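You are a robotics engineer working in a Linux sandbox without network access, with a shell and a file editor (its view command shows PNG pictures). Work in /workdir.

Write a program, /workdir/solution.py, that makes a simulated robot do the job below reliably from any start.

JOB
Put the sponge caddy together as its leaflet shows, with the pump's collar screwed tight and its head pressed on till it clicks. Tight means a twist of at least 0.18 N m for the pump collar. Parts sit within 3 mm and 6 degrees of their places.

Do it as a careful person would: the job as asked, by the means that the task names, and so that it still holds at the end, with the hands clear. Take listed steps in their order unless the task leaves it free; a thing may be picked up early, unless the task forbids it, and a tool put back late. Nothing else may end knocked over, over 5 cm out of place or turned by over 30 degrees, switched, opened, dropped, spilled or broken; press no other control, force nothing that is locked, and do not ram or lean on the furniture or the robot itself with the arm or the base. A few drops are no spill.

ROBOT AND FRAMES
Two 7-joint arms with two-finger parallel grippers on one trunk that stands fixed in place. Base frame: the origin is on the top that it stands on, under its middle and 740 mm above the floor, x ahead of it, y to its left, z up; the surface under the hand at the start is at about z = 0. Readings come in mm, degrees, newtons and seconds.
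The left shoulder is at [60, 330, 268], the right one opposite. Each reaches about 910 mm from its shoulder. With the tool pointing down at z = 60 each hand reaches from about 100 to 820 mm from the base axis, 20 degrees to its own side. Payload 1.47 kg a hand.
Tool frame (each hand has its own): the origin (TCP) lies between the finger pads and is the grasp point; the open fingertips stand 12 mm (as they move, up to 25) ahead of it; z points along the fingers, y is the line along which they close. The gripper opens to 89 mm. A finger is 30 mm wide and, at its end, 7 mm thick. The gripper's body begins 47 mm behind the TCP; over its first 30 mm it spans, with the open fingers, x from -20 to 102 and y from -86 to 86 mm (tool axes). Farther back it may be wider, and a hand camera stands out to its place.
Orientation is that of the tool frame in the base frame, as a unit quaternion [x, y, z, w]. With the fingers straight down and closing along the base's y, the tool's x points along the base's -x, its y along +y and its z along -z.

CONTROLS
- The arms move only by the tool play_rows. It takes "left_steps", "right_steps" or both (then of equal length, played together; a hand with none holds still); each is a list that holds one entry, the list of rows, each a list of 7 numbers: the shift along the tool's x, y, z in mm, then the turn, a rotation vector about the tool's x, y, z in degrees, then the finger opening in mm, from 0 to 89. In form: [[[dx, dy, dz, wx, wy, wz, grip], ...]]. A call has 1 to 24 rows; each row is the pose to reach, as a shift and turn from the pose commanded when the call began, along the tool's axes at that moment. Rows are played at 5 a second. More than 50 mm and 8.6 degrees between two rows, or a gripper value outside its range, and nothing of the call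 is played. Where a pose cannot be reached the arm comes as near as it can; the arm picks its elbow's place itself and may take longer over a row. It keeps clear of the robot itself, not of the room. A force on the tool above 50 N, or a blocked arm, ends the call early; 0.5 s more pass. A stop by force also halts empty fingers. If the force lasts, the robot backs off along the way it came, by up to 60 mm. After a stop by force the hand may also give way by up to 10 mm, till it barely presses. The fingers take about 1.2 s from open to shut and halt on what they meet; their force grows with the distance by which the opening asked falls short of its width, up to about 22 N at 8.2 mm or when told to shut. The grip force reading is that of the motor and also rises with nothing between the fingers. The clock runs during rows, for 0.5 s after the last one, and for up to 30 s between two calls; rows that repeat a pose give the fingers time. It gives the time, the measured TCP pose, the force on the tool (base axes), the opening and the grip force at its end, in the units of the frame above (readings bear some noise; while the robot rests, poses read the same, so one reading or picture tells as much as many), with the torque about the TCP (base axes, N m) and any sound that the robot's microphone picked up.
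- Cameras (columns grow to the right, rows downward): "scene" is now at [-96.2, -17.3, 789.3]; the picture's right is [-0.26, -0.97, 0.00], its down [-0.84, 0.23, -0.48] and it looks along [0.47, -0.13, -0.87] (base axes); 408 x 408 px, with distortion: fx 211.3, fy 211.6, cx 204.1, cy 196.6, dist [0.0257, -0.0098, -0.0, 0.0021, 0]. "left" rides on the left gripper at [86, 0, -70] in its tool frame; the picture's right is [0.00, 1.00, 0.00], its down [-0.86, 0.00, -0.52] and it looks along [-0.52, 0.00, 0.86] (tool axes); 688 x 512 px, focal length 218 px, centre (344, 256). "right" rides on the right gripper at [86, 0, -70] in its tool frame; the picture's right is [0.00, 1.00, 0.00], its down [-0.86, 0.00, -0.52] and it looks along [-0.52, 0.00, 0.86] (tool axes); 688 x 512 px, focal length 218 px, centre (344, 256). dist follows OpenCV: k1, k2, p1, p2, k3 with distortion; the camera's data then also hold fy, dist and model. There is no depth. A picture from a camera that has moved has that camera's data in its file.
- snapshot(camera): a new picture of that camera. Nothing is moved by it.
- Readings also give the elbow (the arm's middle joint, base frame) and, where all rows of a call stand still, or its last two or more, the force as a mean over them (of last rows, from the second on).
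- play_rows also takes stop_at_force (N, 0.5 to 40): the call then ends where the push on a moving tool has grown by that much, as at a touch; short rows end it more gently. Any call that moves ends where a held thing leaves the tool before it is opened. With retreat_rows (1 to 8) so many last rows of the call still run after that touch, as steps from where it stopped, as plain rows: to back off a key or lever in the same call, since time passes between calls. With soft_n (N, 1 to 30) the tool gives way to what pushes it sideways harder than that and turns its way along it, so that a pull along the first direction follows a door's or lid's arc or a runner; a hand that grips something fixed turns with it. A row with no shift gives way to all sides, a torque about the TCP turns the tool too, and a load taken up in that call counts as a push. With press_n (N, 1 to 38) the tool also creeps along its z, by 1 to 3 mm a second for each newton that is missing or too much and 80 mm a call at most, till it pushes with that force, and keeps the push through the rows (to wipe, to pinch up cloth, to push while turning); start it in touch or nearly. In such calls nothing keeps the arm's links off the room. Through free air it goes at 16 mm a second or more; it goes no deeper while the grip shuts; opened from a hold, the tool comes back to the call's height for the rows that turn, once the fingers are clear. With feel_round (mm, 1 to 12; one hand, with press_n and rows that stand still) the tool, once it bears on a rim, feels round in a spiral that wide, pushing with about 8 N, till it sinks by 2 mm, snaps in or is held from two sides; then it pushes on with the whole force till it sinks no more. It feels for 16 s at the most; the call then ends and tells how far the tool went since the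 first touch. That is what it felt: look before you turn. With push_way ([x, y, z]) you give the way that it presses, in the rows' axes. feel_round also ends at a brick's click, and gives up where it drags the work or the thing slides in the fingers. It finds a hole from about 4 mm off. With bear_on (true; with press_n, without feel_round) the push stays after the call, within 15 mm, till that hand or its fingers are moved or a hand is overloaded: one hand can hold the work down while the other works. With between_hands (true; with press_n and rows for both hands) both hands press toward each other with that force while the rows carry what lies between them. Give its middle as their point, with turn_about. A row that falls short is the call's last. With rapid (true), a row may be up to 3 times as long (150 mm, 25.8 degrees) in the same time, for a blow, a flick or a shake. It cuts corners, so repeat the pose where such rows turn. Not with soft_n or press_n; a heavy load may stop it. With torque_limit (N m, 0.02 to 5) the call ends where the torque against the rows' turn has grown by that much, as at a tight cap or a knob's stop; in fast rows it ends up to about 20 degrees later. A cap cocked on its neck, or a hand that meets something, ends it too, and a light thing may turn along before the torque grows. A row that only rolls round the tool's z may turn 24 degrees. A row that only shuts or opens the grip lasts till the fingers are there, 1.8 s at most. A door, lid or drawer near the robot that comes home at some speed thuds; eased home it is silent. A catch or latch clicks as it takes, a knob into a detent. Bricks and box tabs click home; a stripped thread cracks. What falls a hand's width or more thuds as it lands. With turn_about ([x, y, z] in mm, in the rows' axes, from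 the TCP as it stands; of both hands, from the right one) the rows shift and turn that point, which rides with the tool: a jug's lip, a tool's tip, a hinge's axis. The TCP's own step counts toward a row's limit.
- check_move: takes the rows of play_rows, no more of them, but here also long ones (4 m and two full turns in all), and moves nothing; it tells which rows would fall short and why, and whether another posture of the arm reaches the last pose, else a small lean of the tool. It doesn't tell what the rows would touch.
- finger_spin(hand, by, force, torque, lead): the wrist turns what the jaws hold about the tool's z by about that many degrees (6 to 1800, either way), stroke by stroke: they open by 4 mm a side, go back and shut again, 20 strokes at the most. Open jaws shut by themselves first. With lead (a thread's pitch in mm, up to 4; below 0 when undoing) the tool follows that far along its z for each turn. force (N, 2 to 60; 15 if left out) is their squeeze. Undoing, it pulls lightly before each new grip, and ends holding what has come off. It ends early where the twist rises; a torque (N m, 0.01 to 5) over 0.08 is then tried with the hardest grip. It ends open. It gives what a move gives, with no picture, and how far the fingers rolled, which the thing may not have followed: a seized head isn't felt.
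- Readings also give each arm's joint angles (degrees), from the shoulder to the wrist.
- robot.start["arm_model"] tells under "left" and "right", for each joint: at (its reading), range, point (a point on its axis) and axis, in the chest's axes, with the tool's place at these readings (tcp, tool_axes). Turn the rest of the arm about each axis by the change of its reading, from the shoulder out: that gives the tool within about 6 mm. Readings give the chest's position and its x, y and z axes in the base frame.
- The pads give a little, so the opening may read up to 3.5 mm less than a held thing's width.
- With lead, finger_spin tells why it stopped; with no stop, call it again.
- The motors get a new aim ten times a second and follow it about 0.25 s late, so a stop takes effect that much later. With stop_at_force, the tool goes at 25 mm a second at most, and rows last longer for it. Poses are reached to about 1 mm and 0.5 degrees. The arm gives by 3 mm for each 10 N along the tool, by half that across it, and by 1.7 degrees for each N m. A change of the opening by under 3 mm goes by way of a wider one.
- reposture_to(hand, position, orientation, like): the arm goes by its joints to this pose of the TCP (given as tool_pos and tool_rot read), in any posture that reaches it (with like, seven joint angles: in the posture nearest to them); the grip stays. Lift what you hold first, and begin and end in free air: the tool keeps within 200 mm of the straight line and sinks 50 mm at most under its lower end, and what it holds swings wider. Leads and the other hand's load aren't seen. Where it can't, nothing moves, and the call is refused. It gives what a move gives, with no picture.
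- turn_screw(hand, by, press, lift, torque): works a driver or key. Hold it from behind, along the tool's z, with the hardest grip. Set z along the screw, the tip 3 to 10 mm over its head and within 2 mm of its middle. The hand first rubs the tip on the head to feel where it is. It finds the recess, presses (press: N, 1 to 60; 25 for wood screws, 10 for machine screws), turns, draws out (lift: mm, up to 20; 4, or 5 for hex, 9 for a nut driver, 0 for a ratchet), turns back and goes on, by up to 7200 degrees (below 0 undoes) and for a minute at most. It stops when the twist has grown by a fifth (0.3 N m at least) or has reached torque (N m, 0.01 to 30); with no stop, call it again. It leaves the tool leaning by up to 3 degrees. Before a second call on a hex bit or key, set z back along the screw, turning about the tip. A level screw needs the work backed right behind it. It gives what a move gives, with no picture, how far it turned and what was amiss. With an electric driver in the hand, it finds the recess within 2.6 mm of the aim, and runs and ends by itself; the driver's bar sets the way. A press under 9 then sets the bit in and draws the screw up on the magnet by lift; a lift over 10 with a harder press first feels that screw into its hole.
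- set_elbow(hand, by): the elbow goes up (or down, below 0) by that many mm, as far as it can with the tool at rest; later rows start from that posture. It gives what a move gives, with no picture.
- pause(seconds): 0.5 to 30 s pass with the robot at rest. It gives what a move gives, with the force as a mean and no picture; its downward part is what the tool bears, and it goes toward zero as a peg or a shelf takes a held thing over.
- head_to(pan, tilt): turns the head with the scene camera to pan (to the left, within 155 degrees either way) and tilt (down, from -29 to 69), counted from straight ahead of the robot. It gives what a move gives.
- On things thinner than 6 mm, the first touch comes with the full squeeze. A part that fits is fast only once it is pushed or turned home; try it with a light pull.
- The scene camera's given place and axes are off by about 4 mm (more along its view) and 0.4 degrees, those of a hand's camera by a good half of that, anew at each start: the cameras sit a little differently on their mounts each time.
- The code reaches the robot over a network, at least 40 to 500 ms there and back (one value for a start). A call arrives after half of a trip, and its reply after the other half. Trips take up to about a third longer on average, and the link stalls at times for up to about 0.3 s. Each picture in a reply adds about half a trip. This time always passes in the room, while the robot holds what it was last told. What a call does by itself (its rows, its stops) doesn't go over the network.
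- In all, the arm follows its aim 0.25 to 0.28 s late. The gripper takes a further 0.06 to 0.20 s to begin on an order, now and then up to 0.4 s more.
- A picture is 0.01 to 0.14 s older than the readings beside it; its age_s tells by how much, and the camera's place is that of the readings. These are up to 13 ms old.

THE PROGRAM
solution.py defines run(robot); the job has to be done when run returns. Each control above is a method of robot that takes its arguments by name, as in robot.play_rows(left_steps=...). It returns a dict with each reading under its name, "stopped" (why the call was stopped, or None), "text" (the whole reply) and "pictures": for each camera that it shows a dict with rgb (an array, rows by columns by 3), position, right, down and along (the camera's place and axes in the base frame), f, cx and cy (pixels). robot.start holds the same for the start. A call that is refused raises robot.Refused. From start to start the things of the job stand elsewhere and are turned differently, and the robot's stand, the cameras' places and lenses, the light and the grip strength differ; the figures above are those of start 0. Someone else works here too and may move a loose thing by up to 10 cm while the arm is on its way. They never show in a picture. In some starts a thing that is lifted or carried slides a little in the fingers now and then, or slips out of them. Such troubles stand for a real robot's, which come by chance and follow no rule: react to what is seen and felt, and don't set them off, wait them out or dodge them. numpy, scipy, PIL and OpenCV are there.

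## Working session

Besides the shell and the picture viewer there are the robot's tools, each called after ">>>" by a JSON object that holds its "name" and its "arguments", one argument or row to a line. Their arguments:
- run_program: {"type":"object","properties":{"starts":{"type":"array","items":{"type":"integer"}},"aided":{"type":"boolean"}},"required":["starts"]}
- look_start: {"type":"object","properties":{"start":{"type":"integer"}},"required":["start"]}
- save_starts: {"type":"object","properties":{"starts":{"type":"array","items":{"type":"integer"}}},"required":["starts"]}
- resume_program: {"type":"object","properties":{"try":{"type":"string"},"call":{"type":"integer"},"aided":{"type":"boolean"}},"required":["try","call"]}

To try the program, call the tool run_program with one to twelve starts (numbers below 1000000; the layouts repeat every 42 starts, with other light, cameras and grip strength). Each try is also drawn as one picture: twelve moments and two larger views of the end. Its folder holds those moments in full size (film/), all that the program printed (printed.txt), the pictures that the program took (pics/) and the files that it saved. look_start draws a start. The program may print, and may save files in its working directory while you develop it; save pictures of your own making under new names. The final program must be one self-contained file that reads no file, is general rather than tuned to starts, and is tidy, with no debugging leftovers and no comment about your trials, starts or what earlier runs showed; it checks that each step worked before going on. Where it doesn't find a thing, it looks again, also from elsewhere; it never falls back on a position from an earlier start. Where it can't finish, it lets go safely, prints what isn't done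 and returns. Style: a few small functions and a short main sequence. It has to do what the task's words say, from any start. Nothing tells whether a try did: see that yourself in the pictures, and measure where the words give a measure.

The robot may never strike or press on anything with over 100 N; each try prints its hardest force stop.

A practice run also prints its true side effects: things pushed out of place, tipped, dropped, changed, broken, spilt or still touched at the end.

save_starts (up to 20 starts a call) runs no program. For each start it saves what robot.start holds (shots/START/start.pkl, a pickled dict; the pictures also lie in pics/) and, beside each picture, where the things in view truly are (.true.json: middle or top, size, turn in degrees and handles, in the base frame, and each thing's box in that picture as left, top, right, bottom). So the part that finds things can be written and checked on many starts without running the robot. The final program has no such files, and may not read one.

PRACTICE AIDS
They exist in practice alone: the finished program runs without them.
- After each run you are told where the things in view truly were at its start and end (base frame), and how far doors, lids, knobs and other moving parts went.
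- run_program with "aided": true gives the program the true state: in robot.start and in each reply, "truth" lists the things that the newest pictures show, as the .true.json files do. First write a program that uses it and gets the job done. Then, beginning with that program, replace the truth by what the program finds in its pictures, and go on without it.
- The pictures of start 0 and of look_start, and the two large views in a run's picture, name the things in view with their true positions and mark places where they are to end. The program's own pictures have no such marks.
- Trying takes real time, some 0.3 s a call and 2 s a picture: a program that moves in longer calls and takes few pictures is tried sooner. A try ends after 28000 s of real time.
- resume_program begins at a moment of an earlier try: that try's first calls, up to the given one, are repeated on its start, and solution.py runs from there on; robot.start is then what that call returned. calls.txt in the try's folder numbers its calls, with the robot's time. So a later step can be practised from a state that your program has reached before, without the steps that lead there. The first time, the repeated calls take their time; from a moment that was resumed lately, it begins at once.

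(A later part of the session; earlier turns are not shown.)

```bash
cd /workdir; ls dev | head -100; wc -l dev/s*.py
```

```text
a.png
am27.py
b.png
brief.sh
cal27.pkl
cam.py
col.pkl
col.py
drop.py
drop2.py
ds.py
ds_24_21.pkl
ds_24_9.pkl
dv.py
e1.py
e2.py
ed.py
fake.py
final.sh
kin0.py
kin1.py
kin_t.py
leaf.png
lib0.py
mk.sh
mk0.sh
off.py
offall.sh
old_s1.txt
old_s2.txt
old_s2_stereo.txt
old_s4.txt
p1.py
p2.py
p3.py
p4.py
p5.py
p6.py
p7.py
p8.py
p9.py
pl0.png
pl1.png
pl2.png
plan.py
pr.sh
rec.py
res.py
rs.sh
s0_head.py
s1_shapes.py
s2_vision.py
s3_arm.py
s4_scene.py
s5_plan.py
s6_cell.py
s7_job.py
s8_main.py
sc0.png
sc1.png
sc2.png
sc3.png
t1.py
t10.py
t11.py
t12.py
t13.py
t14.py
t15.py
t16.py
t17.py
t18.py
t19.py
t2.py
t20.py
t21.py
t22.py
t23.py
t24.py
t25.py
t26.py
t27.py
t28.py
t29.py
t3.py
t30.py
t31.py
t32.py
t33.py
t34.py
t35.py
t36.py
t4.py
t40.py
t41.py
t42.py
t43.py
t44.py
t45.py
   144 dev/s0_head.py
   296 dev/s1_shapes.py
   302 dev/s2_vision.py
   182 dev/s3_arm.py
   246 dev/s4_scene.py
   229 dev/s5_plan.py
   215 dev/s6_cell.py
   386 dev/s7_job.py
   188 dev/s8_main.py
  2188 total
```

```bash
cd /workdir; cat dev/s7_job.py
```

```text
# ---------------------------------------------------------------- handling the parts

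IN_HAND = np.array([1, 0.3, 0.8, 0.3, 1.2, 0.4])  # how a thing can shift in the fingers, along and about the tool's axes
SEATED = np.array([0.7, 0.9, 1, 0.8, 0.8, 0.6])  # and in its seat, about its foot
NEARLY = 6  # a thing that stops so near to its seat is let go, and then looked at
ABOVE = 20 * UP  # from where the hand first looks at a seat's entry
SPARE_AREA = Box((-300, 175), (-320, 335), (-1, 1))  # on the mat: where parts may be set aside


@dataclass
class Seat:
    """Where a thing goes: poses in the frame of its parent, or of the table, and the shifts from which it enters."""
    parent: Thing
    places: np.ndarray
    entries: list
    push: float = 4

    @property
    def clicks(self):
        return self.push > 10

    @property
    def origin(self):
        return self.parent.pose if self.parent else np.eye(4)

    def allows(self, grip):
        return grip.firm or not self.parent

    def frames(self, shape):
        return np.vstack([shape.twins(self.origin @ place) for place in self.places])

    def nearest(self, thing):
        frames = [thing.shape.twin(self.origin @ place, thing.pose) for place in self.places]
        return min(frames, key=lambda frame: sum(apart(frame, thing.pose)))

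    def shifts(self):
        return np.array(self.entries) @ self.origin[:3, :3].T

    def receive(self, thing):
        """Counts the thing as fitted here. A round one is then taken to face the same way as the base."""
        thing.pose, thing.fitted = self.origin @ self.places[0], True
        self.parent.contents += (thing,)


def on_table(places):
    return Seat(None, places, [8 * UP], 3)


@dataclass
class Transfer:
    grip: Grip
    take: Way
    leave: Way
    seat: Seat

    @property
    def cost(self):
        return self.grip.cost + self.take.cost + self.leave.cost + 0.3 * self.take.arm.parked

    @property
    def awkwardness(self):
        """The cost, not counting what has to be cleared away from the seat."""
        return self.cost - IN_THE_WAY * self.leave.blockers.bit_count()


def held_grip(arm):
    """The grip on the held thing: as it was planned, unless the thing has shifted in the fingers."""
    tool = inv(arm.load.pose) @ arm.tool
    return arm.hold if max(apart(tool, arm.hold.tool)) < 3.5 else replace(arm.hold, tool=tool)


class Fitter(Cell):
    """Picks parts up and puts them in their seats."""

    def loose(self, but=None):
        """The parts that may be set aside."""
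        return [thing for thing in self.scene.known([but])
                if thing.pinches and not thing.fitted and thing.name not in (*HOLDERS, "base")]

    def leave_ways(self, planner, arm, grip, thing, seat):
        """Ways to set the thing in the seat with this grip.

        It costs more to see little of the seat's owner, or to leave a thing turned otherwise than the base."""
        frames, shifts = seat.frames(thing.shape), seat.shifts()[::-1]
        cargo = apply(shifted(frames[:, None], [0 * UP, shifts[0] / 2, *shifts]), thing.shape.hull)
        own = bits(self.things["base"].family() + [seat.parent]) if seat.parent else 0
        blockers = merged(planner.terrain.meets(cargo, 2, -1)) & ~own
        ways = planner.grip_ways(arm, grip, frames, [*shifts, shifts[-1] + ABOVE], blockers)
        for way in ways:
            if seat.parent:
                seen = arm.camera.takes_in(way.tools[-1], apply(seat.origin, seat.parent.shape.hull))
                way.cost += 20 * max(0, 0.3 - seen)
            elif thing.shape.period == 360 and len(frames) > 1:
                way.cost += abs(yaw_of(inv(self.things["base"].pose) @ way.tools[0] @ inv(grip.tool))) / 120
        return sorted(ways, key=lambda way: way.cost)

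    def transfer(self, thing, seat):
        """The best way to take the thing to the seat in one grip, if there is any."""
        planner, best = self.planner(thing.family(), self.loose(thing)), None
        for grip in thing.grips:
            if best and best.cost < grip.cost + 1.2:
                break
            grip = replace(grip, play=PLAY / 2) if self.setbacks > 3 else grip
            for arm in self.arms if seat.allows(grip) else ():
                takes = planner.grip_ways(arm, grip, thing.shape.twins(thing.pose), [40 * UP], fold=True)
                leaves = takes and self.leave_ways(planner, arm, grip, thing, seat)
                plan = leaves and Transfer(grip, takes[0], leaves[0], seat)
                best = plan if plan and (not best or plan.cost < best.cost) else best
        return best

    def free_spots(self, thing, avoid, without, count):
        """Roomy spots on the table, within reach and away from the points to avoid, once the things without are gone."""
        taken = (self.scene.heights(self.scene.known(without)).ravel() > 0) | ~SPARE_AREA.holds(self.scene.on_mat)
        taken[cells_of(avoid)] = True
        room = CELL * cv2.distanceTransform(np.uint8(~taken).reshape(CELLS), cv2.DIST_L2, 5).ravel()
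        room -= norm(thing.shape.size[:2] if thing.shape.period else thing.shape.size[:1]) / 2
        reaches = np.array([norm((FLOOR - arm.chain.shoulder)[:, :2]) for arm in self.arms])
        merit = np.minimum(room, 50) - 0.2 * np.sum(np.abs(reaches - reaches.clip(280, 600)), 0)
        merit -= 0.02 * norm(FLOOR - thing.middle) + 9e3 * (room < 8)
        for _ in range(count):
            yield FLOOR[merit.argmax()]
            merit[norm(FLOOR - FLOOR[merit.argmax()]) < 60] -= 100

    def free_seats(self, thing, avoid):
        """Places away from the points to avoid, for each way in which the thing can stay there."""
        spots = [*self.free_spots(thing, avoid, [thing], 5), *self.free_spots(thing, avoid, [thing, *self.loose()], 3)]
        if thing.name in HOLDERS:
            holder, height = self.things[HOLDERS[thing.name][0]], HOLDERS[thing.name][1]
            yield Seat(holder, [pose(height * UP)], [(holder.shape.high[2] - height + 4) * UP])
        upright, *fallen = thing.shape.rests
        for rest in [upright] * (thing.shape not in (PUMP, RAIL)) + thing.shape.leanings * (not thing.upright) + fallen:
            yaws = np.arange(0, thing.shape.period or 1 if rest[2, 2] > 0.99 else 360, 30)
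            centred = shifted(rest, -apply(rest, thing.shape.middle)[0] * (1, 1, 0))
            yield on_table((pose(np.array(spots)[:, None], yaws) @ centred).reshape(-1, 4, 4))

    def fitting_grips(self, thing, seat, grips):
        """The best few arms and grips to set the thing in its seat with, each after its cost."""
        planner, found = self.planner(thing.family(), self.loose(thing)), []
        for grip, arm in product(grips, self.arms):
            if seat.allows(grip) and grip.cost < min([9] + [cost for cost, *_ in found]) + 0.6:
                found += [(grip.cost + way.cost - IN_THE_WAY * way.blockers.bit_count(), arm, grip)
                          for way in self.leave_ways(planner, arm, grip, thing, seat)[:1]]
        return sorted(found, key=lambda entry: entry[0])[:8]

    def relay(self, thing, goal):
        """A free seat from which the thing is easily taken on to the goal, and the best way to get it there."""
        planner = self.planner(thing.family(), self.loose(thing))
        for seat in self.free_seats(thing, NOWHERE):
            frames, costs = seat.frames(thing.shape), np.full(len(seat.places), np.inf)
            grips = [grip for grip in thing.grips if over_table(grip, thing.shape.twins(frames[0])).any()]
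            for cost, arm, grip in self.fitting_grips(thing, goal, grips):
                for way in planner.grip_ways(arm, grip, frames, [40 * UP]):
                    np.minimum.at(costs, way.choice * len(costs) // len(frames), cost + way.cost)
            plans = {}
            for slack in (0.8, 2, 3.5, 6) if np.isfinite(costs.min()) else ():
                if slack + 1.5 < min(plans, default=np.inf):
                    plan = self.transfer(thing, replace(seat, places=np.array(seat.places)[costs < costs.min() + slack]))
                    plans.update({plan.cost + slack: plan} if plan else {})
            if plans:
                return plans[min(plans)]
        return None

    def advance(self, thing, seat):
        """Takes the thing to its seat, or does one thing that has to come first; tells whether it is there."""
        holder = next((arm for arm in self.arms if arm.load), None)
        if holder and self.setbacks % 3 != 2:
            self.put(holder, holder.load.seat)
        elif holder:
            self.set_down(holder)
        elif plan := self.best_plan(thing, seat):
            self.carry_out(thing, plan)
        else:
            self.set_aside(thing, thing.middle[None])
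            raise Failed(f"the {thing.name} could not be taken to its seat from where it lay")
        return thing.fitted

    def best_plan(self, thing, seat):
        """The way straight to the seat, unless the thing is better set down in the open first and gripped anew."""
        plan = self.transfer(thing, seat)
        if plan and (plan.awkwardness < 3.5 or thing.moves > 1 or thing.name in HOLDERS or thing.shape is BASE):
            return plan
        relay = self.relay(thing, seat)
        if not plan and not relay and not thing.upright:
            return self.relay(thing, next(free for free in self.free_seats(thing, NOWHERE) if not free.parent))
        return relay if relay and (not plan or relay.awkwardness < plan.awkwardness - 1) else plan

    def set_aside(self, thing, avoid, depth=0):
        print("set aside", thing.name)  # dbg
        for seat in self.free_seats(thing, avoid):
            if plan := self.transfer(thing, seat):
                return self.carry_out(thing, plan, depth)
        raise Failed(f"no hand can get hold of the {thing.name}")

    def carry_out(self, thing, plan, depth=0):
        print("plan", thing.name, "" if plan.seat.parent else "table", plan.take.arm.name, f"grip {plan.grip.cost:.1f} cost {plan.cost:.1f}", *[(round(np.degrees(np.arccos(-w.tools[0][2, 2].clip(-1, 1)))), w.postures[0].round().astype(int).tolist(), w.blockers) for w in (plan.take, plan.leave)])  # dbg
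        cargo = apply(plan.leave.tools[[0, 3]] @ inv(plan.grip.tool), thing.shape.hull).reshape(-1, 3)
        if self.make_room([plan.take, plan.leave], cargo, depth) and self.take(thing, plan.take, plan.grip):
            self.put(plan.take.arm, plan.seat)

    def make_room(self, ways, cargo=NOWHERE, depth=0):
        """Tells whether the ways are free; if not, sets one thing aside that is in them."""
        blockers = [thing for thing in self.loose() if any(way.blockers & thing.bit for way in ways)]
        if blockers and depth > 2:
            raise Failed(f"the {blockers[0].name} is in the way")
        if blockers:
            points = np.vstack([cargo, *[apply(way.tools, np.vstack(hand_points(70))).reshape(-1, 3) for way in ways]])
            self.set_aside(blockers[0], points[points[:, 2] < 130], depth + 1)
        return not blockers

    def reach_for(self, thing, way, opening, alone=True):
        """Looks at the thing from just behind the grip and brings the fingers round it; false if it has moved."""
        arm, expected = way.arm, thing.pose
        arm.grip(min(opening, arm.opening))
        self.travel(arm, way.postures[2], alone)
        arm.grip(opening)
        if not self.measure(thing, [arm.picture()]):
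            raise Missing(thing, "is no longer where it was")
        distance, angle = apart(expected, thing.pose)
        if distance > 4 or angle > 5:
            return False
        goal, behind = thing.pose @ inv(expected) @ way.tools[[0, 2]]
        arm.move(behind, goal @ pose((0, 0, -0.5 * BACK_OFF)), hold=0)
        arm.glide(goal, step=5, stop_at_force=5)
        if apart(arm.tool, goal)[0] > (7 if self.setbacks else 3):
            arm.move(behind)
            raise Failed(f"the fingers met something at the {thing.name}")
        if arm.stopped:
            arm.move(arm.tool @ pose((0, 0, -1.5)))
        return True

    def take(self, thing, way, grip):
        """Grips the thing, which squares it up between the fingers, and draws it out of any seat."""
        arm = way.arm
        if not self.reach_for(thing, way, grip.opening):
            return False
        arm.grip(0)
        print("gripped", thing.name, arm.width, arm.force)  # dbg
        if not max(grip.width - 4, 1) < arm.width < grip.width + 3:
            self.withdraw(arm, grip.opening)
            raise Failed(f"the fingers did not get hold of the {thing.name}")
        thing.pose = thing.shape.twin(thing.pose, arm.tool @ inv(grip.tool))
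        askew = inv(arm.tool) @ thing.pose @ grip.tool
        thing.place(arm.tool @ pose(askew[:3, 3] * (1, 0, 1), rot=rotation(rotvec(askew[:3, :3]) * Y)) @ inv(grip.tool))
        arm.load, arm.hold = thing, grip
        if thing.seat and thing.seat.parent:
            self.back_out(arm, thing.seat)
        return True

    @staticmethod
    def back_out(arm, seat):
        """Draws the held thing out of its seat the way it went in."""
        thing, shifts = arm.load, seat.shifts()
        off = (thing.pose - seat.nearest(thing))[:3, 3]
        along = unit(shifts[-1]) * (off @ unit(shifts[-1]))
        if norm(off - along) < 12:
            arm.move(*shifted(arm.tool, [*shifts[::-1], shifts[0] + ABOVE] - along), step=10)

    @staticmethod
    def withdraw(arm, opening):
        arm.load = None
        arm.grip(opening)
        arm.move(arm.tool @ pose((0, 0, -BACK_OFF)), step=15)

    def line_up(self, arm, seat):
        """Looks at the held thing and its seat; gives the pose of the tool that has the thing in the seat."""
        thing, views = arm.load, [arm.picture()]
        if seat.parent in self.things["base"].family():
            self.look_at_caddy(views, seat.parent)
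        elif seat.parent:
            self.measure(seat.parent, views)
        if not self.scene.track(thing, views, IN_HAND, arm.tool):
            print(f"the {thing.name} is hard to see in the fingers")
        return seat.nearest(thing) @ inv(thing.pose) @ arm.tool

    def insert(self, arm, seat, reaches):
        """Brings the held thing from above its entry home; tells whether it got there.

        Each time it is caught, it feels round as far as the next of the reaches (0: it is lifted and aimed anew)."""
        shifts, home = seat.shifts(), self.line_up(arm, seat)
        for last, shift in zip([shifts[0] + ABOVE, *shifts], shifts):
            if not arm.glide(shifted(home, last), shifted(home, shift), step=5, stop_at_force=5):
                print("stopped before entry", (arm.tool - home)[:3, 3].round(1), arm.force)  # dbg
                return False
            home = self.line_up(arm, seat)
        outward, near = unit(shifts[-1]), NEARLY
        arm.glide(shifted(home, shifts[-1]))
        arm.heard = ""
        for reach in (*reaches, None):
            arm.glide(shifted(home, -outward * (3 + 0.45 * seat.push)), step=4, stop_at_force=seat.push)
            if not seat.clicks and (arm.tool - home)[:3, 3] @ outward > NEARLY:
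                home = self.line_up(arm, seat)
            off = (arm.tool - home)[:3, 3]
            print("insert", arm.load.name, off.round(1), arm.force, bool(arm.stopped), arm.heard)  # dbg
            if "snap" in arm.heard if seat.clicks else off @ outward < near:
                return True
            if reach is None or not seat.parent:
                return False
            if reach:
                arm.play(arm.aim[None], press_n=seat.push + 1, feel_round=reach,
                         push_way=(-outward @ arm.aim[:3, :3]).tolist())
                print("felt", (arm.tool - home)[:3, 3].round(1), arm.force, arm.heard, str(arm.stopped)[:12])  # dbg
                home, near = shifted(arm.tool, -outward * ((arm.tool - home)[:3, 3] @ outward)), 2 * NEARLY
            else:
                aside = off - outward * (off @ outward) + np.cross(outward, CHANCE.normal(0, 0.4, 3))
                home = shifted(home, -0.6 * aside.clip(-1.5, 1.5))
                arm.glide(shifted(arm.tool, 4 * outward), shifted(home, (off @ outward + 4) * outward))

    def put(self, arm, seat):
        """Sets the held thing in the seat, lets go and looks at it."""
        thing, grip = arm.load, held_grip(arm)
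        thing.seat = seat
        ways = self.leave_ways(self.planner(), arm, grip, thing, seat)
        if not ways:
            raise Failed(f"the {thing.name} cannot be set there with this grip")
        self.travel(arm, ways[0].postures[-1])
        round_foot = seat.clicks or not thing.shape.period
        for reaches in [(2, 3.5), (3, 4.5), (5, 6.5)] if round_foot else [(0, 0, 0), (0, 0, 2, 3.5), (0, 3, 5)]:
            if self.insert(arm, seat, reaches):
                break
            self.back_out(arm, seat)
        else:
            raise Failed(f"the {thing.name} does not go in")
        arm.ease()
        self.withdraw(arm, grip.opening)
        thing.place(seat.nearest(thing))
        thing.moves += 1
        if seat.parent in self.things["base"].family():
            if not seat.clicks:
                self.inspect(thing, seat, [arm.picture()])
            if seat.clicks: self.look_at_caddy([arm.picture()], thing)  # dbg
            seat.receive(thing)
        elif not self.measure(thing, [arm.picture()]):
            raise Missing(thing, "did not stay where it was set down")

    def inspect(self, thing, seat, views, proud=2.5):
        """Makes sure that the thing is in its seat and stands no more than so proud; in doubt, more views are taken."""
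        for doubt in (False, True):
            views = views + (self.views_of(thing.middle, thing.middle[2] + 140) if doubt else [])
            self.look_at_caddy(views, seat.parent)
            thing.place(seat.nearest(thing))
            seated = thing.pose
            seen = self.scene.track(thing, views, SEATED, seated)
            depth = (thing.pose - seated)[:3, 3] @ unit(seat.shifts()[-1])
            if seen and np.all(np.less((depth, *apart(seated, thing.pose)), (proud, 5, 5.5))):
                return thing.place(seated)
        raise Failed(f"the {thing.name} does not sit right") if seen else Missing(thing, "is not seen in its seat")

    def set_down(self, arm):
        """Gets rid of what the hand holds, on the first free seat that it reaches."""
        for seat in self.free_seats(arm.load, NOWHERE):
            if self.leave_ways(self.planner(), arm, held_grip(arm), arm.load, seat):
                return self.put(arm, seat)
        raise Failed(f"there is no place to set the {arm.load.name} down")

    def stand_clear(self):
        """Sets down whatever is held, if need be straight below, and parks both arms."""
        for arm in sorted(self.parking, key=lambda arm: (arm.load is None, arm.parked)):
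            for action in (self.set_down, self.lower, self.park):
                try:
                    if arm.load or action == self.park:
                        action(arm)
                except Failed as trouble:
                    print(trouble)

    def lower(self, arm):
        arm.glide(shifted(arm.tool, -arm.tool[2, 3] * UP), step=5, stop_at_force=3)
        self.withdraw(arm, held_grip(arm).opening)

    def persist(self, action):
        """Repeats an action until it tells that it is done, looking for what has gone missing in between."""
        self.setbacks, self.left.dead_ends, self.right.dead_ends = 0, [], []
        for _ in range(30):
            try:
                for thing in self.things.values():
                    if thing.lost:
                        self.find(thing)
                if action():
                    return
            except Failed as trouble:
                self.setbacks += 1
                if self.setbacks > 7:
                    raise
                self.note_setback(trouble)
        raise Failed("the work does not get on")
```

```bash
cd /workdir; cat dev/s3_arm.py dev/s5_plan.py
```

```text
# ---------------------------------------------------------------- arms

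# Balls that cover the links: a joint, then twice a joint's axis and how far to go along it.
LINKS = np.array([(1, 1, 85, 2, 0), (1, 1, 85, 2, 80), (1, 1, 70, 2, 150), (1, 1, 0, 2, 220), (3, 3, 25, 4, 0),
                  (3, 3, -30, 4, 0), (3, 3, -90, 4, 0), (3, 3, -85, 4, 60), (5, 3, -72, 4, -230), (5, 3, 0, 4, -230),
                  (5, 3, 0, 4, -170), (5, 5, -20, 4, -115), (5, 5, -35, 4, -60), (5, 5, -40, 4, 0), (5, 5, 20, 4, 0),
                  (6, 5, 0, 6, -100), (6, 5, 0, 6, -50), (6, 5, 0, 6, 0)])
HAND = [(0, 45, -70), (0, -45, -70), (70, 0, -75), (-35, 0, -90), (0, 0, -10)]  # and the hand, in the tool frame
UPPER_ARM = 4
# Where the search for a posture starts: the elbow's swing and the first two wrist angles.
STANCES = np.array([(0, 0, 60), (35, 0, 60), (-35, 0, 60), (70, 0, 60), (-70, 0, 60), (0, 110, 90), (0, -110, 90)])
FOLDED = np.array([(side * swing, -side * 160, -25) for swing in (55, 70, 85, 100) for side in (1, -1)])  # near the shoulder


class Chain:
    """The joints of one arm. Postures are arrays (..., 7) of joint angles."""

    def __init__(self, start, hand):
        model = start["arm_model"][hand]
        chest = pose(start["chest position"], rot=tidy(np.transpose(start["chest axes"])))
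        self.points, self.axes = apply(chest, model["point"]), unit(model["axis"] @ chest[:3, :3].T)
        self.tool = chest @ pose(model["tcp"], rot=tidy(np.transpose(model["tool_axes"])))
        self.zero, self.limits = np.array(model["at"]), np.transpose(model["range"])
        self.shoulder, self.sense = self.points[1], np.sign(self.axes[0, 2])

    def forward(self, postures):
        """Each joint's point and axis, and the tool's pose."""
        turn, shift = np.eye(3), np.zeros(postures.shape[:-1] + (3,))
        points, axes = [], []
        for point, axis, angle in zip(self.points, self.axes, np.moveaxis(postures - self.zero, -1, 0)):
            points.append(turn @ point + shift)
            turn = turn @ spin(axis, angle)
            axes.append(turn @ axis)
            shift = points[-1] - turn @ point
        return np.stack(points, -2), np.stack(axes, -2), pose(shift, rot=turn) @ self.tool

    def balls(self, postures):
        """The middles of the balls that cover the links and the hand."""
        points, axes, tool = self.forward(postures)
        joint, first, first_by, second, second_by = LINKS.T
        aside = axes[..., first, :] * first_by[:, None] + axes[..., second, :] * second_by[:, None]
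        return np.concatenate([points[..., joint, :] + self.sense * aside, apply(tool, HAND)], -2)

    def approach(self, postures, goals, rounds=8, free=np.ones(7)):
        """The postures moved to the goals with the least motion of the free joints, and which got there."""
        for _ in range(rounds):
            points, axes, tool = self.forward(postures)
            turn = goals[:, :3, :3] @ np.swapaxes(tool[:, :3, :3], 1, 2)
            error = np.hstack([(goals - tool)[:, :3, 3] / 500, np.radians(rotvec(turn))])
            slopes = np.concatenate([np.cross(axes, tool[:, None, :3, 3] - points) / 500, axes], 2) * free[:, None]
            damped = np.swapaxes(slopes, 1, 2) @ slopes + 1e-4 * np.eye(6)
            step = np.degrees(slopes @ np.linalg.solve(damped, error[..., None]))[..., 0]
            postures = postures + step * np.minimum(1, 20 / np.abs(step).max(1, keepdims=True).clip(1e-9))
        return postures, norm(error) < 0.002

    def solve(self, goals, stances):
        """A posture for each goal in its stance, and which got there."""
        reach = goals[:, :3, 3] - 200 * goals[:, :3, 2] - self.shoulder
        postures = np.tile([0.0, 0, 0, 120, 0, 0, 0], (len(goals), 1))
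        postures[:, [2, 4, 5]] = stances
        postures[:, 0] = self.sense * np.degrees(np.arctan2(reach[:, 1], reach[:, 0])) - stances[:, 0]
        postures[:, 6] = self.sense * yaw_of(inv(self.forward(postures)[2]) @ goals)
        postures, there = self.approach(postures, goals, 16, np.arange(7) != 2)
        return wrap(postures), there

    def strain(self, postures):
        """How awkward the postures are; without end at or past a joint's limit or with the arm stretched out."""
        slack = np.minimum(postures - self.limits[0], self.limits[1] - postures)
        slack[..., 3] = np.minimum(slack[..., 3] + 3, postures[..., 3] - 25)
        strain = np.abs(postures) @ (0, 0, 1 / 50, 0, 1 / 80, 0, 1 / 600) + 8 / slack.min(-1).clip(1)
        strain += 4 * ((np.abs(postures[..., 0]) > 115) & (postures[..., 1] > 45))  # reaching round behind the mast
        return np.where(slack.min(-1) > 7, strain, np.inf)


class Arm:
    """One arm, its newest readings, what it holds (load), with which grip (hold), and postures that led nowhere."""

    def __init__(self, robot, name):
        self.robot, self.name, self.chain = robot, name, Chain(robot.start, name)
        self.load, self.hold, self.opening, self.parked, self.heard, self.dead_ends = None, None, 89.0, False, "", []
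        self.note(robot.start)
        self.camera = Camera(robot.start["pictures"][name], self.tool)

    def note(self, reply):
        def reading(key):
            return np.array(reply[f"{self.name}_{key}"])

        self.tool = self.aim = pose(reading("tool_pos"), rot=Rotation.from_quat(reading("tool_rot")).as_matrix())
        self.posture, self.width = reading("joint angles"), float(reading("gripper_width"))
        self.force, self.torque = reading("contact_force"), reading("wrist_torque")
        self.stopped, self.heard = reply["stopped"], self.heard + str(reply.get("heard", ""))
        self.said = {k: v for k, v in reply.items() if not k.startswith(("left_", "right_", "chest", "head", "time_s", "text", "pictures", "truth", "arm_m"))}  # dbg

    def call(self, control, **arguments):
        before, width = self.tool, self.width
        self.parked = False
        try:
            self.note(getattr(self.robot, control)(**arguments))
        except self.robot.Refused as refusal:
            raise Refused(f"the {self.name} arm refused a move: {refusal}") from None
        if self.load:
            self.load.carry(self.tool @ inv(before))
            if self.width < width / 2 or "left the tool" in str(self.stopped):
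                dropped, self.load = self.load, None
                self.grip(width + 10)
                raise Missing(dropped, "slipped out of the fingers")

    def play(self, path, **options):
        """Plays the tool poses as rows; tells whether they ran to their end.

        Rows count from the commanded pose. It cannot be read, so aim estimates it from rows and readings."""
        for first in range(0, len(path), 24):
            part = path[first:first + 24]
            local = inv(self.aim) @ part
            rows = np.column_stack([local[:, :3, 3], rotvec(local[:, :3, :3]), np.full(len(local), self.opening)])
            self.call("play_rows", **{f"{self.name}_steps": [rows.round(3).tolist()]}, **options)
            if self.stopped:
                return False
            if np.all(np.less(apart(self.tool, part[-1]), (2, 1))):
                self.aim = between(part[-1], self.tool, 0.3)
        return True

    def glide(self, *goals, step=30.0, hold=2, **options):
        """Moves along straight lines through the goals; tells whether nothing stopped it."""
        path = [self.aim]
        for goal in goals:
            distance, angle = apart(path[-1], goal)
            path += list(between(path[-1], goal, np.linspace(0, 1, int(max(distance / step, angle / 8)) + 2)[1:, None]))
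        return self.play(np.array(path[1:] + path[-1:] * hold), **options)

    def move(self, *goals, **options):
        """A glide that has to get there."""
        if not self.glide(*goals, **options) or apart(self.tool, goals[-1])[0] > 6:
            raise Failed(f"the {self.name} hand did not get where it should: {self.stopped or 'out of reach'}")

    def ease(self):
        """Gives way to what presses on the tool."""
        for _ in range(4):
            if norm(self.force) > 3.5:
                self.glide(shifted(self.aim, 0.4 * (self.force - 2 * unit(self.force))))

    def reposture(self, posture):
        """Goes to a posture with all joints turning evenly; false if the robot refuses."""
        goal = self.chain.forward(posture)[2]
        try:
            self.call("reposture_to", hand=self.name, position=goal[:3, 3].tolist(), like=posture.tolist(),
                      orientation=Rotation.from_matrix(goal[:3, :3]).as_quat().tolist())
        except Refused as refusal:
            print("   refused", self.posture.round(), posture.round(), str(refusal)[30:])  # dbg
            return False
        if self.stopped:
            raise Failed(f"the {self.name} arm was stopped: {self.stopped}")
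        return True

    def swing(self, posture):
        """Goes to a posture, in stages if the robot refuses to do it in one, and the last bit by rows if need be."""
        for _ in range(12):
            rest = posture - self.posture
            if np.abs(rest).max() < 2 or self.reposture(posture):
                return
            if np.abs(rest).max() < 12:
                if self.glide(self.chain.forward(posture)[2]) and np.abs(posture - self.posture).max() < 8:
                    return
                break
            if not any(self.reposture(self.posture + share * rest) for share in (0.5, 0.7, 0.35, 0.2, 0.1)):
                break
        self.dead_ends.append(posture)
        raise Failed(f"the {self.name} arm finds no way to its next posture")

    def misgivings(self, postures, reach=20):
        """How many dead ends lie near each of the postures."""
        return np.sum(np.abs(postures[..., None, :] - np.reshape(self.dead_ends, (-1, 7))).max(-1) < reach, -1)

    def grip(self, opening):
        if self.opening != min(opening, 89):
            self.opening = float(min(opening, 89))
            self.play(self.aim[None])

    def picture(self):
        return View(self.robot.snapshot(camera=self.name)["pictures"][self.name], self.camera, self.width)


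# ---------------------------------------------------------------- planning

BACK_OFF = 70  # how far the open hand stands back from a grip to look at it
IN_THE_WAY = 2.5  # the cost of having to set a thing aside
PLAY = 12  # how much wider than a thing the fingers open


@dataclass
class Grip:
    tool: np.ndarray  # in the thing's frame
    width: float
    cost: float
    firm: bool  # whether the thing can be fitted with it, or only set down
    play: float = PLAY

    @property
    def opening(self):
        return min(self.width + self.play, 89)


@dataclass
class Pinch:
    """A place where a shape can be gripped, with the fingertips going past its centre by one of the bites."""
    centre: tuple
    closing: tuple
    width: float
    bites: tuple
    cost: float = 0
    firm: bool = True
    about: tuple = None  # the axis to tilt the hand about, if not the closing line
    lean: float = 0  # the best tilt

    def tips(self, floors, axes):
        """Where the fingertips can go, from the centre, and at what cost. Close to a floor, their corners do the work."""
        yield from ((bite * axes[:, 2], 0.6 * rank) for rank, bite in enumerate(self.bites))
        gap = 1.2 - 0.6 * (fingertip(self.width) - fingertip(min(self.width + PLAY, 89)))  # open fingers are shorter
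        for up, height in zip(floors[:, :3], floors @ (*self.centre, 1)):
            side, askew, ahead = up @ axes
            if 1.5 < height < 18 and abs(askew) < 0.1 and ahead < -0.4:
                yield 15 * np.sign(side) * (abs(side) > 0.1) * axes[:, 0] - min(height - gap, 11) * up, 0.3

    def grips(self, shape):
        near = shape.skin[norm(shape.skin - self.centre) < 40]
        floors = np.unique(np.vstack([shape.twins(rest)[:, 2] for rest in shape.rests]).round(3), axis=0)
        for tilt, sense in lattice(wrap(self.lean + np.arange(0, 360, 15)), (1,) if shape.period < 360 else (1, -1)):
            turn = spin(self.about or self.closing, tilt)
            across, ahead = sense * turn @ self.closing, turn @ (X if self.closing == Z else -UP)
            axes = np.column_stack([np.cross(across, ahead), across, ahead])
            for tip, cost in self.tips(floors[floors[:, 2] < 0.99], axes):
                tool = pose(self.centre + tip - ahead * fingertip(self.width), rot=axes)
                points = apply(inv(tool @ pose([(0, 0, -back) for back in (0, 20, 40)])), shape.hull).reshape(-1, 3)
                points = np.vstack([points, apply(inv(tool), near) - UP])
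                if not any(box.holds(points).any() for box in sum(hand_boxes(self.width + 1.5), [CAMERA_BOX])):
                    yield Grip(tool, self.width, self.cost + cost + abs(abs(tilt) - abs(self.lean)) / 30, self.firm)


def spare(centre, closing, width, *bites, cost=2):
    """A pinch that only serves to set a thing down elsewhere."""
    return Pinch(centre, closing, width, bites, cost, False)


@cache
def hand_points(opening):
    """Points on the fingers and points on the rest of the hand."""
    fingers, rest = hand_boxes(opening)
    return np.vstack([box.skin(5) for box in fingers]), np.vstack([box.skin(18) for box in rest + [CAMERA_BOX]])


def over_table(grip, frames):
    """Whether the hand, with this grip on a thing at each of the frames, comes from above and clears the table."""
    tools = frames @ grip.tool
    corners = np.vstack([box.corners() for box in sum(hand_boxes(grip.opening), [CAMERA_BOX])])
    return ((tools[:, 2, 2] < 0.1) & (tools[:, 2, 3] > 12 + 50 * np.abs(tools[:, 2, 1]))
            & (apply(tools, corners)[..., 2].min(1) > 0.4))


def merged(marks):
    return np.bitwise_or.reduce(marks, -1)


class Terrain:
    """A height map of all that a move can meet. Its checks give the marks of what is in the way, as bits."""

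    def __init__(self, scene, without=(), margin=10):
        held = [member for arm in scene.arms if arm.load for member in arm.load.family()]
        tops = scene.heights(scene.known(held + list(without)))
        self.axes, self.margin = scene.mat[:3, :3], margin
        self.maps = {reach: widened(tops, reach).astype(np.int32) for reach in {2, 10, margin, 46 + margin}}
        self.maps[46 + margin] = np.maximum(self.maps[46 + margin], scene.wide_room)

    def marks(self, points, reach, below):
        tops = self.maps[reach].take(cells_of(points))
        return (points[..., 2] - below < tops // 32 / 2) << tops % 32

    def meets(self, points, reach, below):
        return merged(self.marks(points, reach, below))

    def meets_hand(self, tools, opening, near=True):
        fingers, rest = (apply(tools, points) for points in hand_points(round(opening)))
        if near:
            return self.meets(fingers, 2, 0.4) | self.meets(rest, self.margin, 3)
        return self.meets(fingers, 10, 8) | self.meets(rest, 10, 5)

    def meets_arm(self, arm, postures, others):
        """What the links meet. The robot itself, with the other arm as the balls others, counts as part of the room."""
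        balls = arm.chain.balls(postures)
        links, gaps = self.marks(balls, 46 + self.margin, 42 + self.margin), norm(balls[..., None, :] - others)
        crowded = (gaps[..., :len(LINKS), :] < 110).any((-1, -2)) | (gaps[..., :UPPER_ARM] < 132).any((-1, -2))
        crowded |= (norm(balls[..., -len(HAND):, None, :] - balls[..., None, :UPPER_ARM, :]) < 130).any((-1, -2))
        return merged(links[..., :UPPER_ARM]) & ~COLUMNS[arm.name] | merged(links[..., UPPER_ARM:len(LINKS)]) | ROOM * crowded


@dataclass
class Way:
    """How one arm gets along a line of tool poses, the first of which is where it does its work."""
    arm: Arm
    tools: np.ndarray
    postures: np.ndarray
    cost: float
    blockers: int
    choice: int


class Planner:
    """Finds postures and routes for the table as it is now; idle tells each arm where the other one will be.

    Things with the marks movable may be in the way, at a cost. The more restless, the more it leaves to chance."""

    def __init__(self, terrain, idle, movable=0, restless=0.0):
        self.terrain, self.idle, self.movable, self.restless = terrain, idle, movable, restless

    def ways(self, arm, lines, blockers, fold=False):
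        """The ways along those lines of tool poses that have one, best first; with fold, also with a folded wrist."""
        wrists = norm(lines[:, 0, :3, 3] - 250 * lines[:, 0, :3, 2] - arm.chain.shoulder)
        choices = np.flatnonzero((blockers & ~self.movable == 0) & (wrists < 730))
        found = []
        for stances, good, reach in ((STANCES[:1], 0, 2000), (STANCES[1:], 1, 2000), (FOLDED, 3.5, 235 * fold)):
            choices = choices[norm((lines[choices, 0, :3, 3] - arm.chain.shoulder)[:, :2]) < reach]
            if len(choices) and min([way.cost for way in found], default=9) > good:
                found += self.solved(arm, lines, np.repeat(choices, len(stances)), np.tile(stances, (len(choices), 1)),
                                     blockers)
        return sorted(found, key=lambda way: way.cost)

    def solved(self, arm, lines, choices, stances, blockers):
        first, there = arm.chain.solve(lines[choices, 0], stances)
        sound = there & np.isfinite(arm.chain.strain(first))
        choices = choices[sound]
        if not sound.any():
            return []
        postures, costs = [first[sound]], CHANCE.exponential(self.restless, len(choices))
        for goals in np.swapaxes(lines[choices, 1:], 0, 1):
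            moved, there = arm.chain.approach(postures[-1], goals, 5)
            postures.append(moved)
            costs[~there] = np.inf
        postures = np.stack(postures, 1)
        costs += arm.chain.strain(postures).max(1)
        costs += 3 * arm.misgivings(postures).max(1)
        met = merged(self.terrain.meets_arm(arm, postures, self.idle[arm])) | blockers[choices]
        return [Way(arm, lines[choice], row, cost + IN_THE_WAY * int(marks).bit_count(), int(marks), choice)
                for choice, row, cost, marks in zip(choices, postures, costs, met)
                if cost < np.inf and not marks & ~self.movable]

    def free_ways(self, arm, lines, opening):
        """Ways for an empty hand that keeps well clear of everything."""
        return self.ways(arm, lines, merged(self.terrain.meets_hand(lines, opening, near=False)))

    def grip_ways(self, arm, grip, frames, shifts, blockers=0, fold=False):
        """Ways to hold a thing at one of the frames: the grip, two poses behind it, and the grip shifted."""
        tools, upper = (frames @ grip.tool)[:, None], over_table(grip, frames)
        if not upper.any():
            return []
        backs = tools @ pose([(0, 0, -BACK_OFF / 2), (0, 0, -BACK_OFF)])
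        lines = np.concatenate([tools, backs, shifted(tools, shifts)], 1)
        met = np.full(len(frames), ROOM)
        met[upper] = merged(self.terrain.meets_hand(lines[upper], grip.opening))
        return self.ways(arm, lines, met | blockers, fold)

    def clear(self, arm, start, end, cargo, grace=0):
        """Whether the arm can swing between two postures, with the points cargo riding on the tool.

        An arm that starts closer to something than it should has grace steps to get away from it."""
        postures = np.linspace(start, end, int(np.abs(end - start).max() / 1.2) + 2)
        links = self.terrain.meets_arm(arm, postures, self.idle[arm])
        if links[grace:].any() or (links & ~links[0]).any():
            return False
        points = apply(arm.chain.forward(postures)[2], np.vstack([*hand_points(round(arm.width)), cargo]))
        crowding = np.count_nonzero(self.terrain.marks(points, 10, 8), 1)
        return not crowding[grace:].any() and crowding.max() == crowding[0]

    def raised(self, arm, posture):
        """The posture, then those that it becomes as the tool rises, with the tool's height in each."""
        found, tool = [], arm.chain.forward(posture)[2]
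        for rise in np.arange(0, max(460 - tool[2, 3], 1), 15):
            (posture,), (there,) = arm.chain.approach(posture[None], shifted(tool, rise * UP)[None], 3)
            if rise and (not there or np.isinf(arm.chain.strain(posture)) or arm.misgivings(posture, 8)
                         or self.terrain.meets_arm(arm, posture, self.idle[arm]) & ROOM):
                break
            found.append((tool[2, 3] + rise, posture))
        return found

    def vias(self, arm, first, last):
        """Postures to try on a detour: away from the side wall, upright halfway, and then ever farther afield."""
        for posture in (first, last):
            goals = shifted(arm.chain.forward(posture)[2], lattice((0, -50, 50), (60, 120), (0, -60)) @ self.terrain.axes.T)
            yield from arm.chain.approach(np.tile(posture, (len(goals), 1)), goals)[0]
        turn, roll = (first[0] + first[2] + last[0] + last[2]) / 2, (first[6] + last[6]) / 2
        for swing, lean, bend in lattice((0, -40, 40), (0, -25), (60, 100)):
            yield np.array([turn - swing, lean, swing, bend, 0, 180 - bend - lean, roll])
        for spread in np.linspace(8, 40, 500):
            yield first + (last - first) * np.clip(CHANCE.uniform(-0.5, 1.5), 0, 1) + spread * CHANCE.normal(size=7)

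    def route(self, arm, goal, cargo):
        """The postures to swing through, from straight above the arm to straight above the goal, kept low."""
        ups, downs = self.raised(arm, arm.posture), self.raised(arm, goal)
        for height in np.arange(min(ups[0][0], downs[0][0], 470), 480, 15):
            ends = [next((posture for z, posture in side if z >= height - 7), side[-1][1]) for side in (ups, downs)]
            if self.clear(arm, *ends, cargo):
                return ends
        trees = [[[end]] for end in ends]
        for via in (via for via in self.vias(arm, *ends) if np.isfinite(arm.chain.strain(via)) and not arm.misgivings(via)):
            for tree in trees:
                paths = [tree[0]] + sorted(tree[1:], key=lambda path: norm(path[-1] - via))[:2]
                path = next((path for path in paths if self.clear(arm, path[-1], via, cargo, 10 * (len(path) == 1))), None)
                tree += [path + [via]] if path else []
            if trees[0][-1][-1] is trees[1][-1][-1]:
                return trees[0][-1] + trees[1][-1][-2::-1]
        raise Failed(f"there is no free route for the {arm.name} arm")
```

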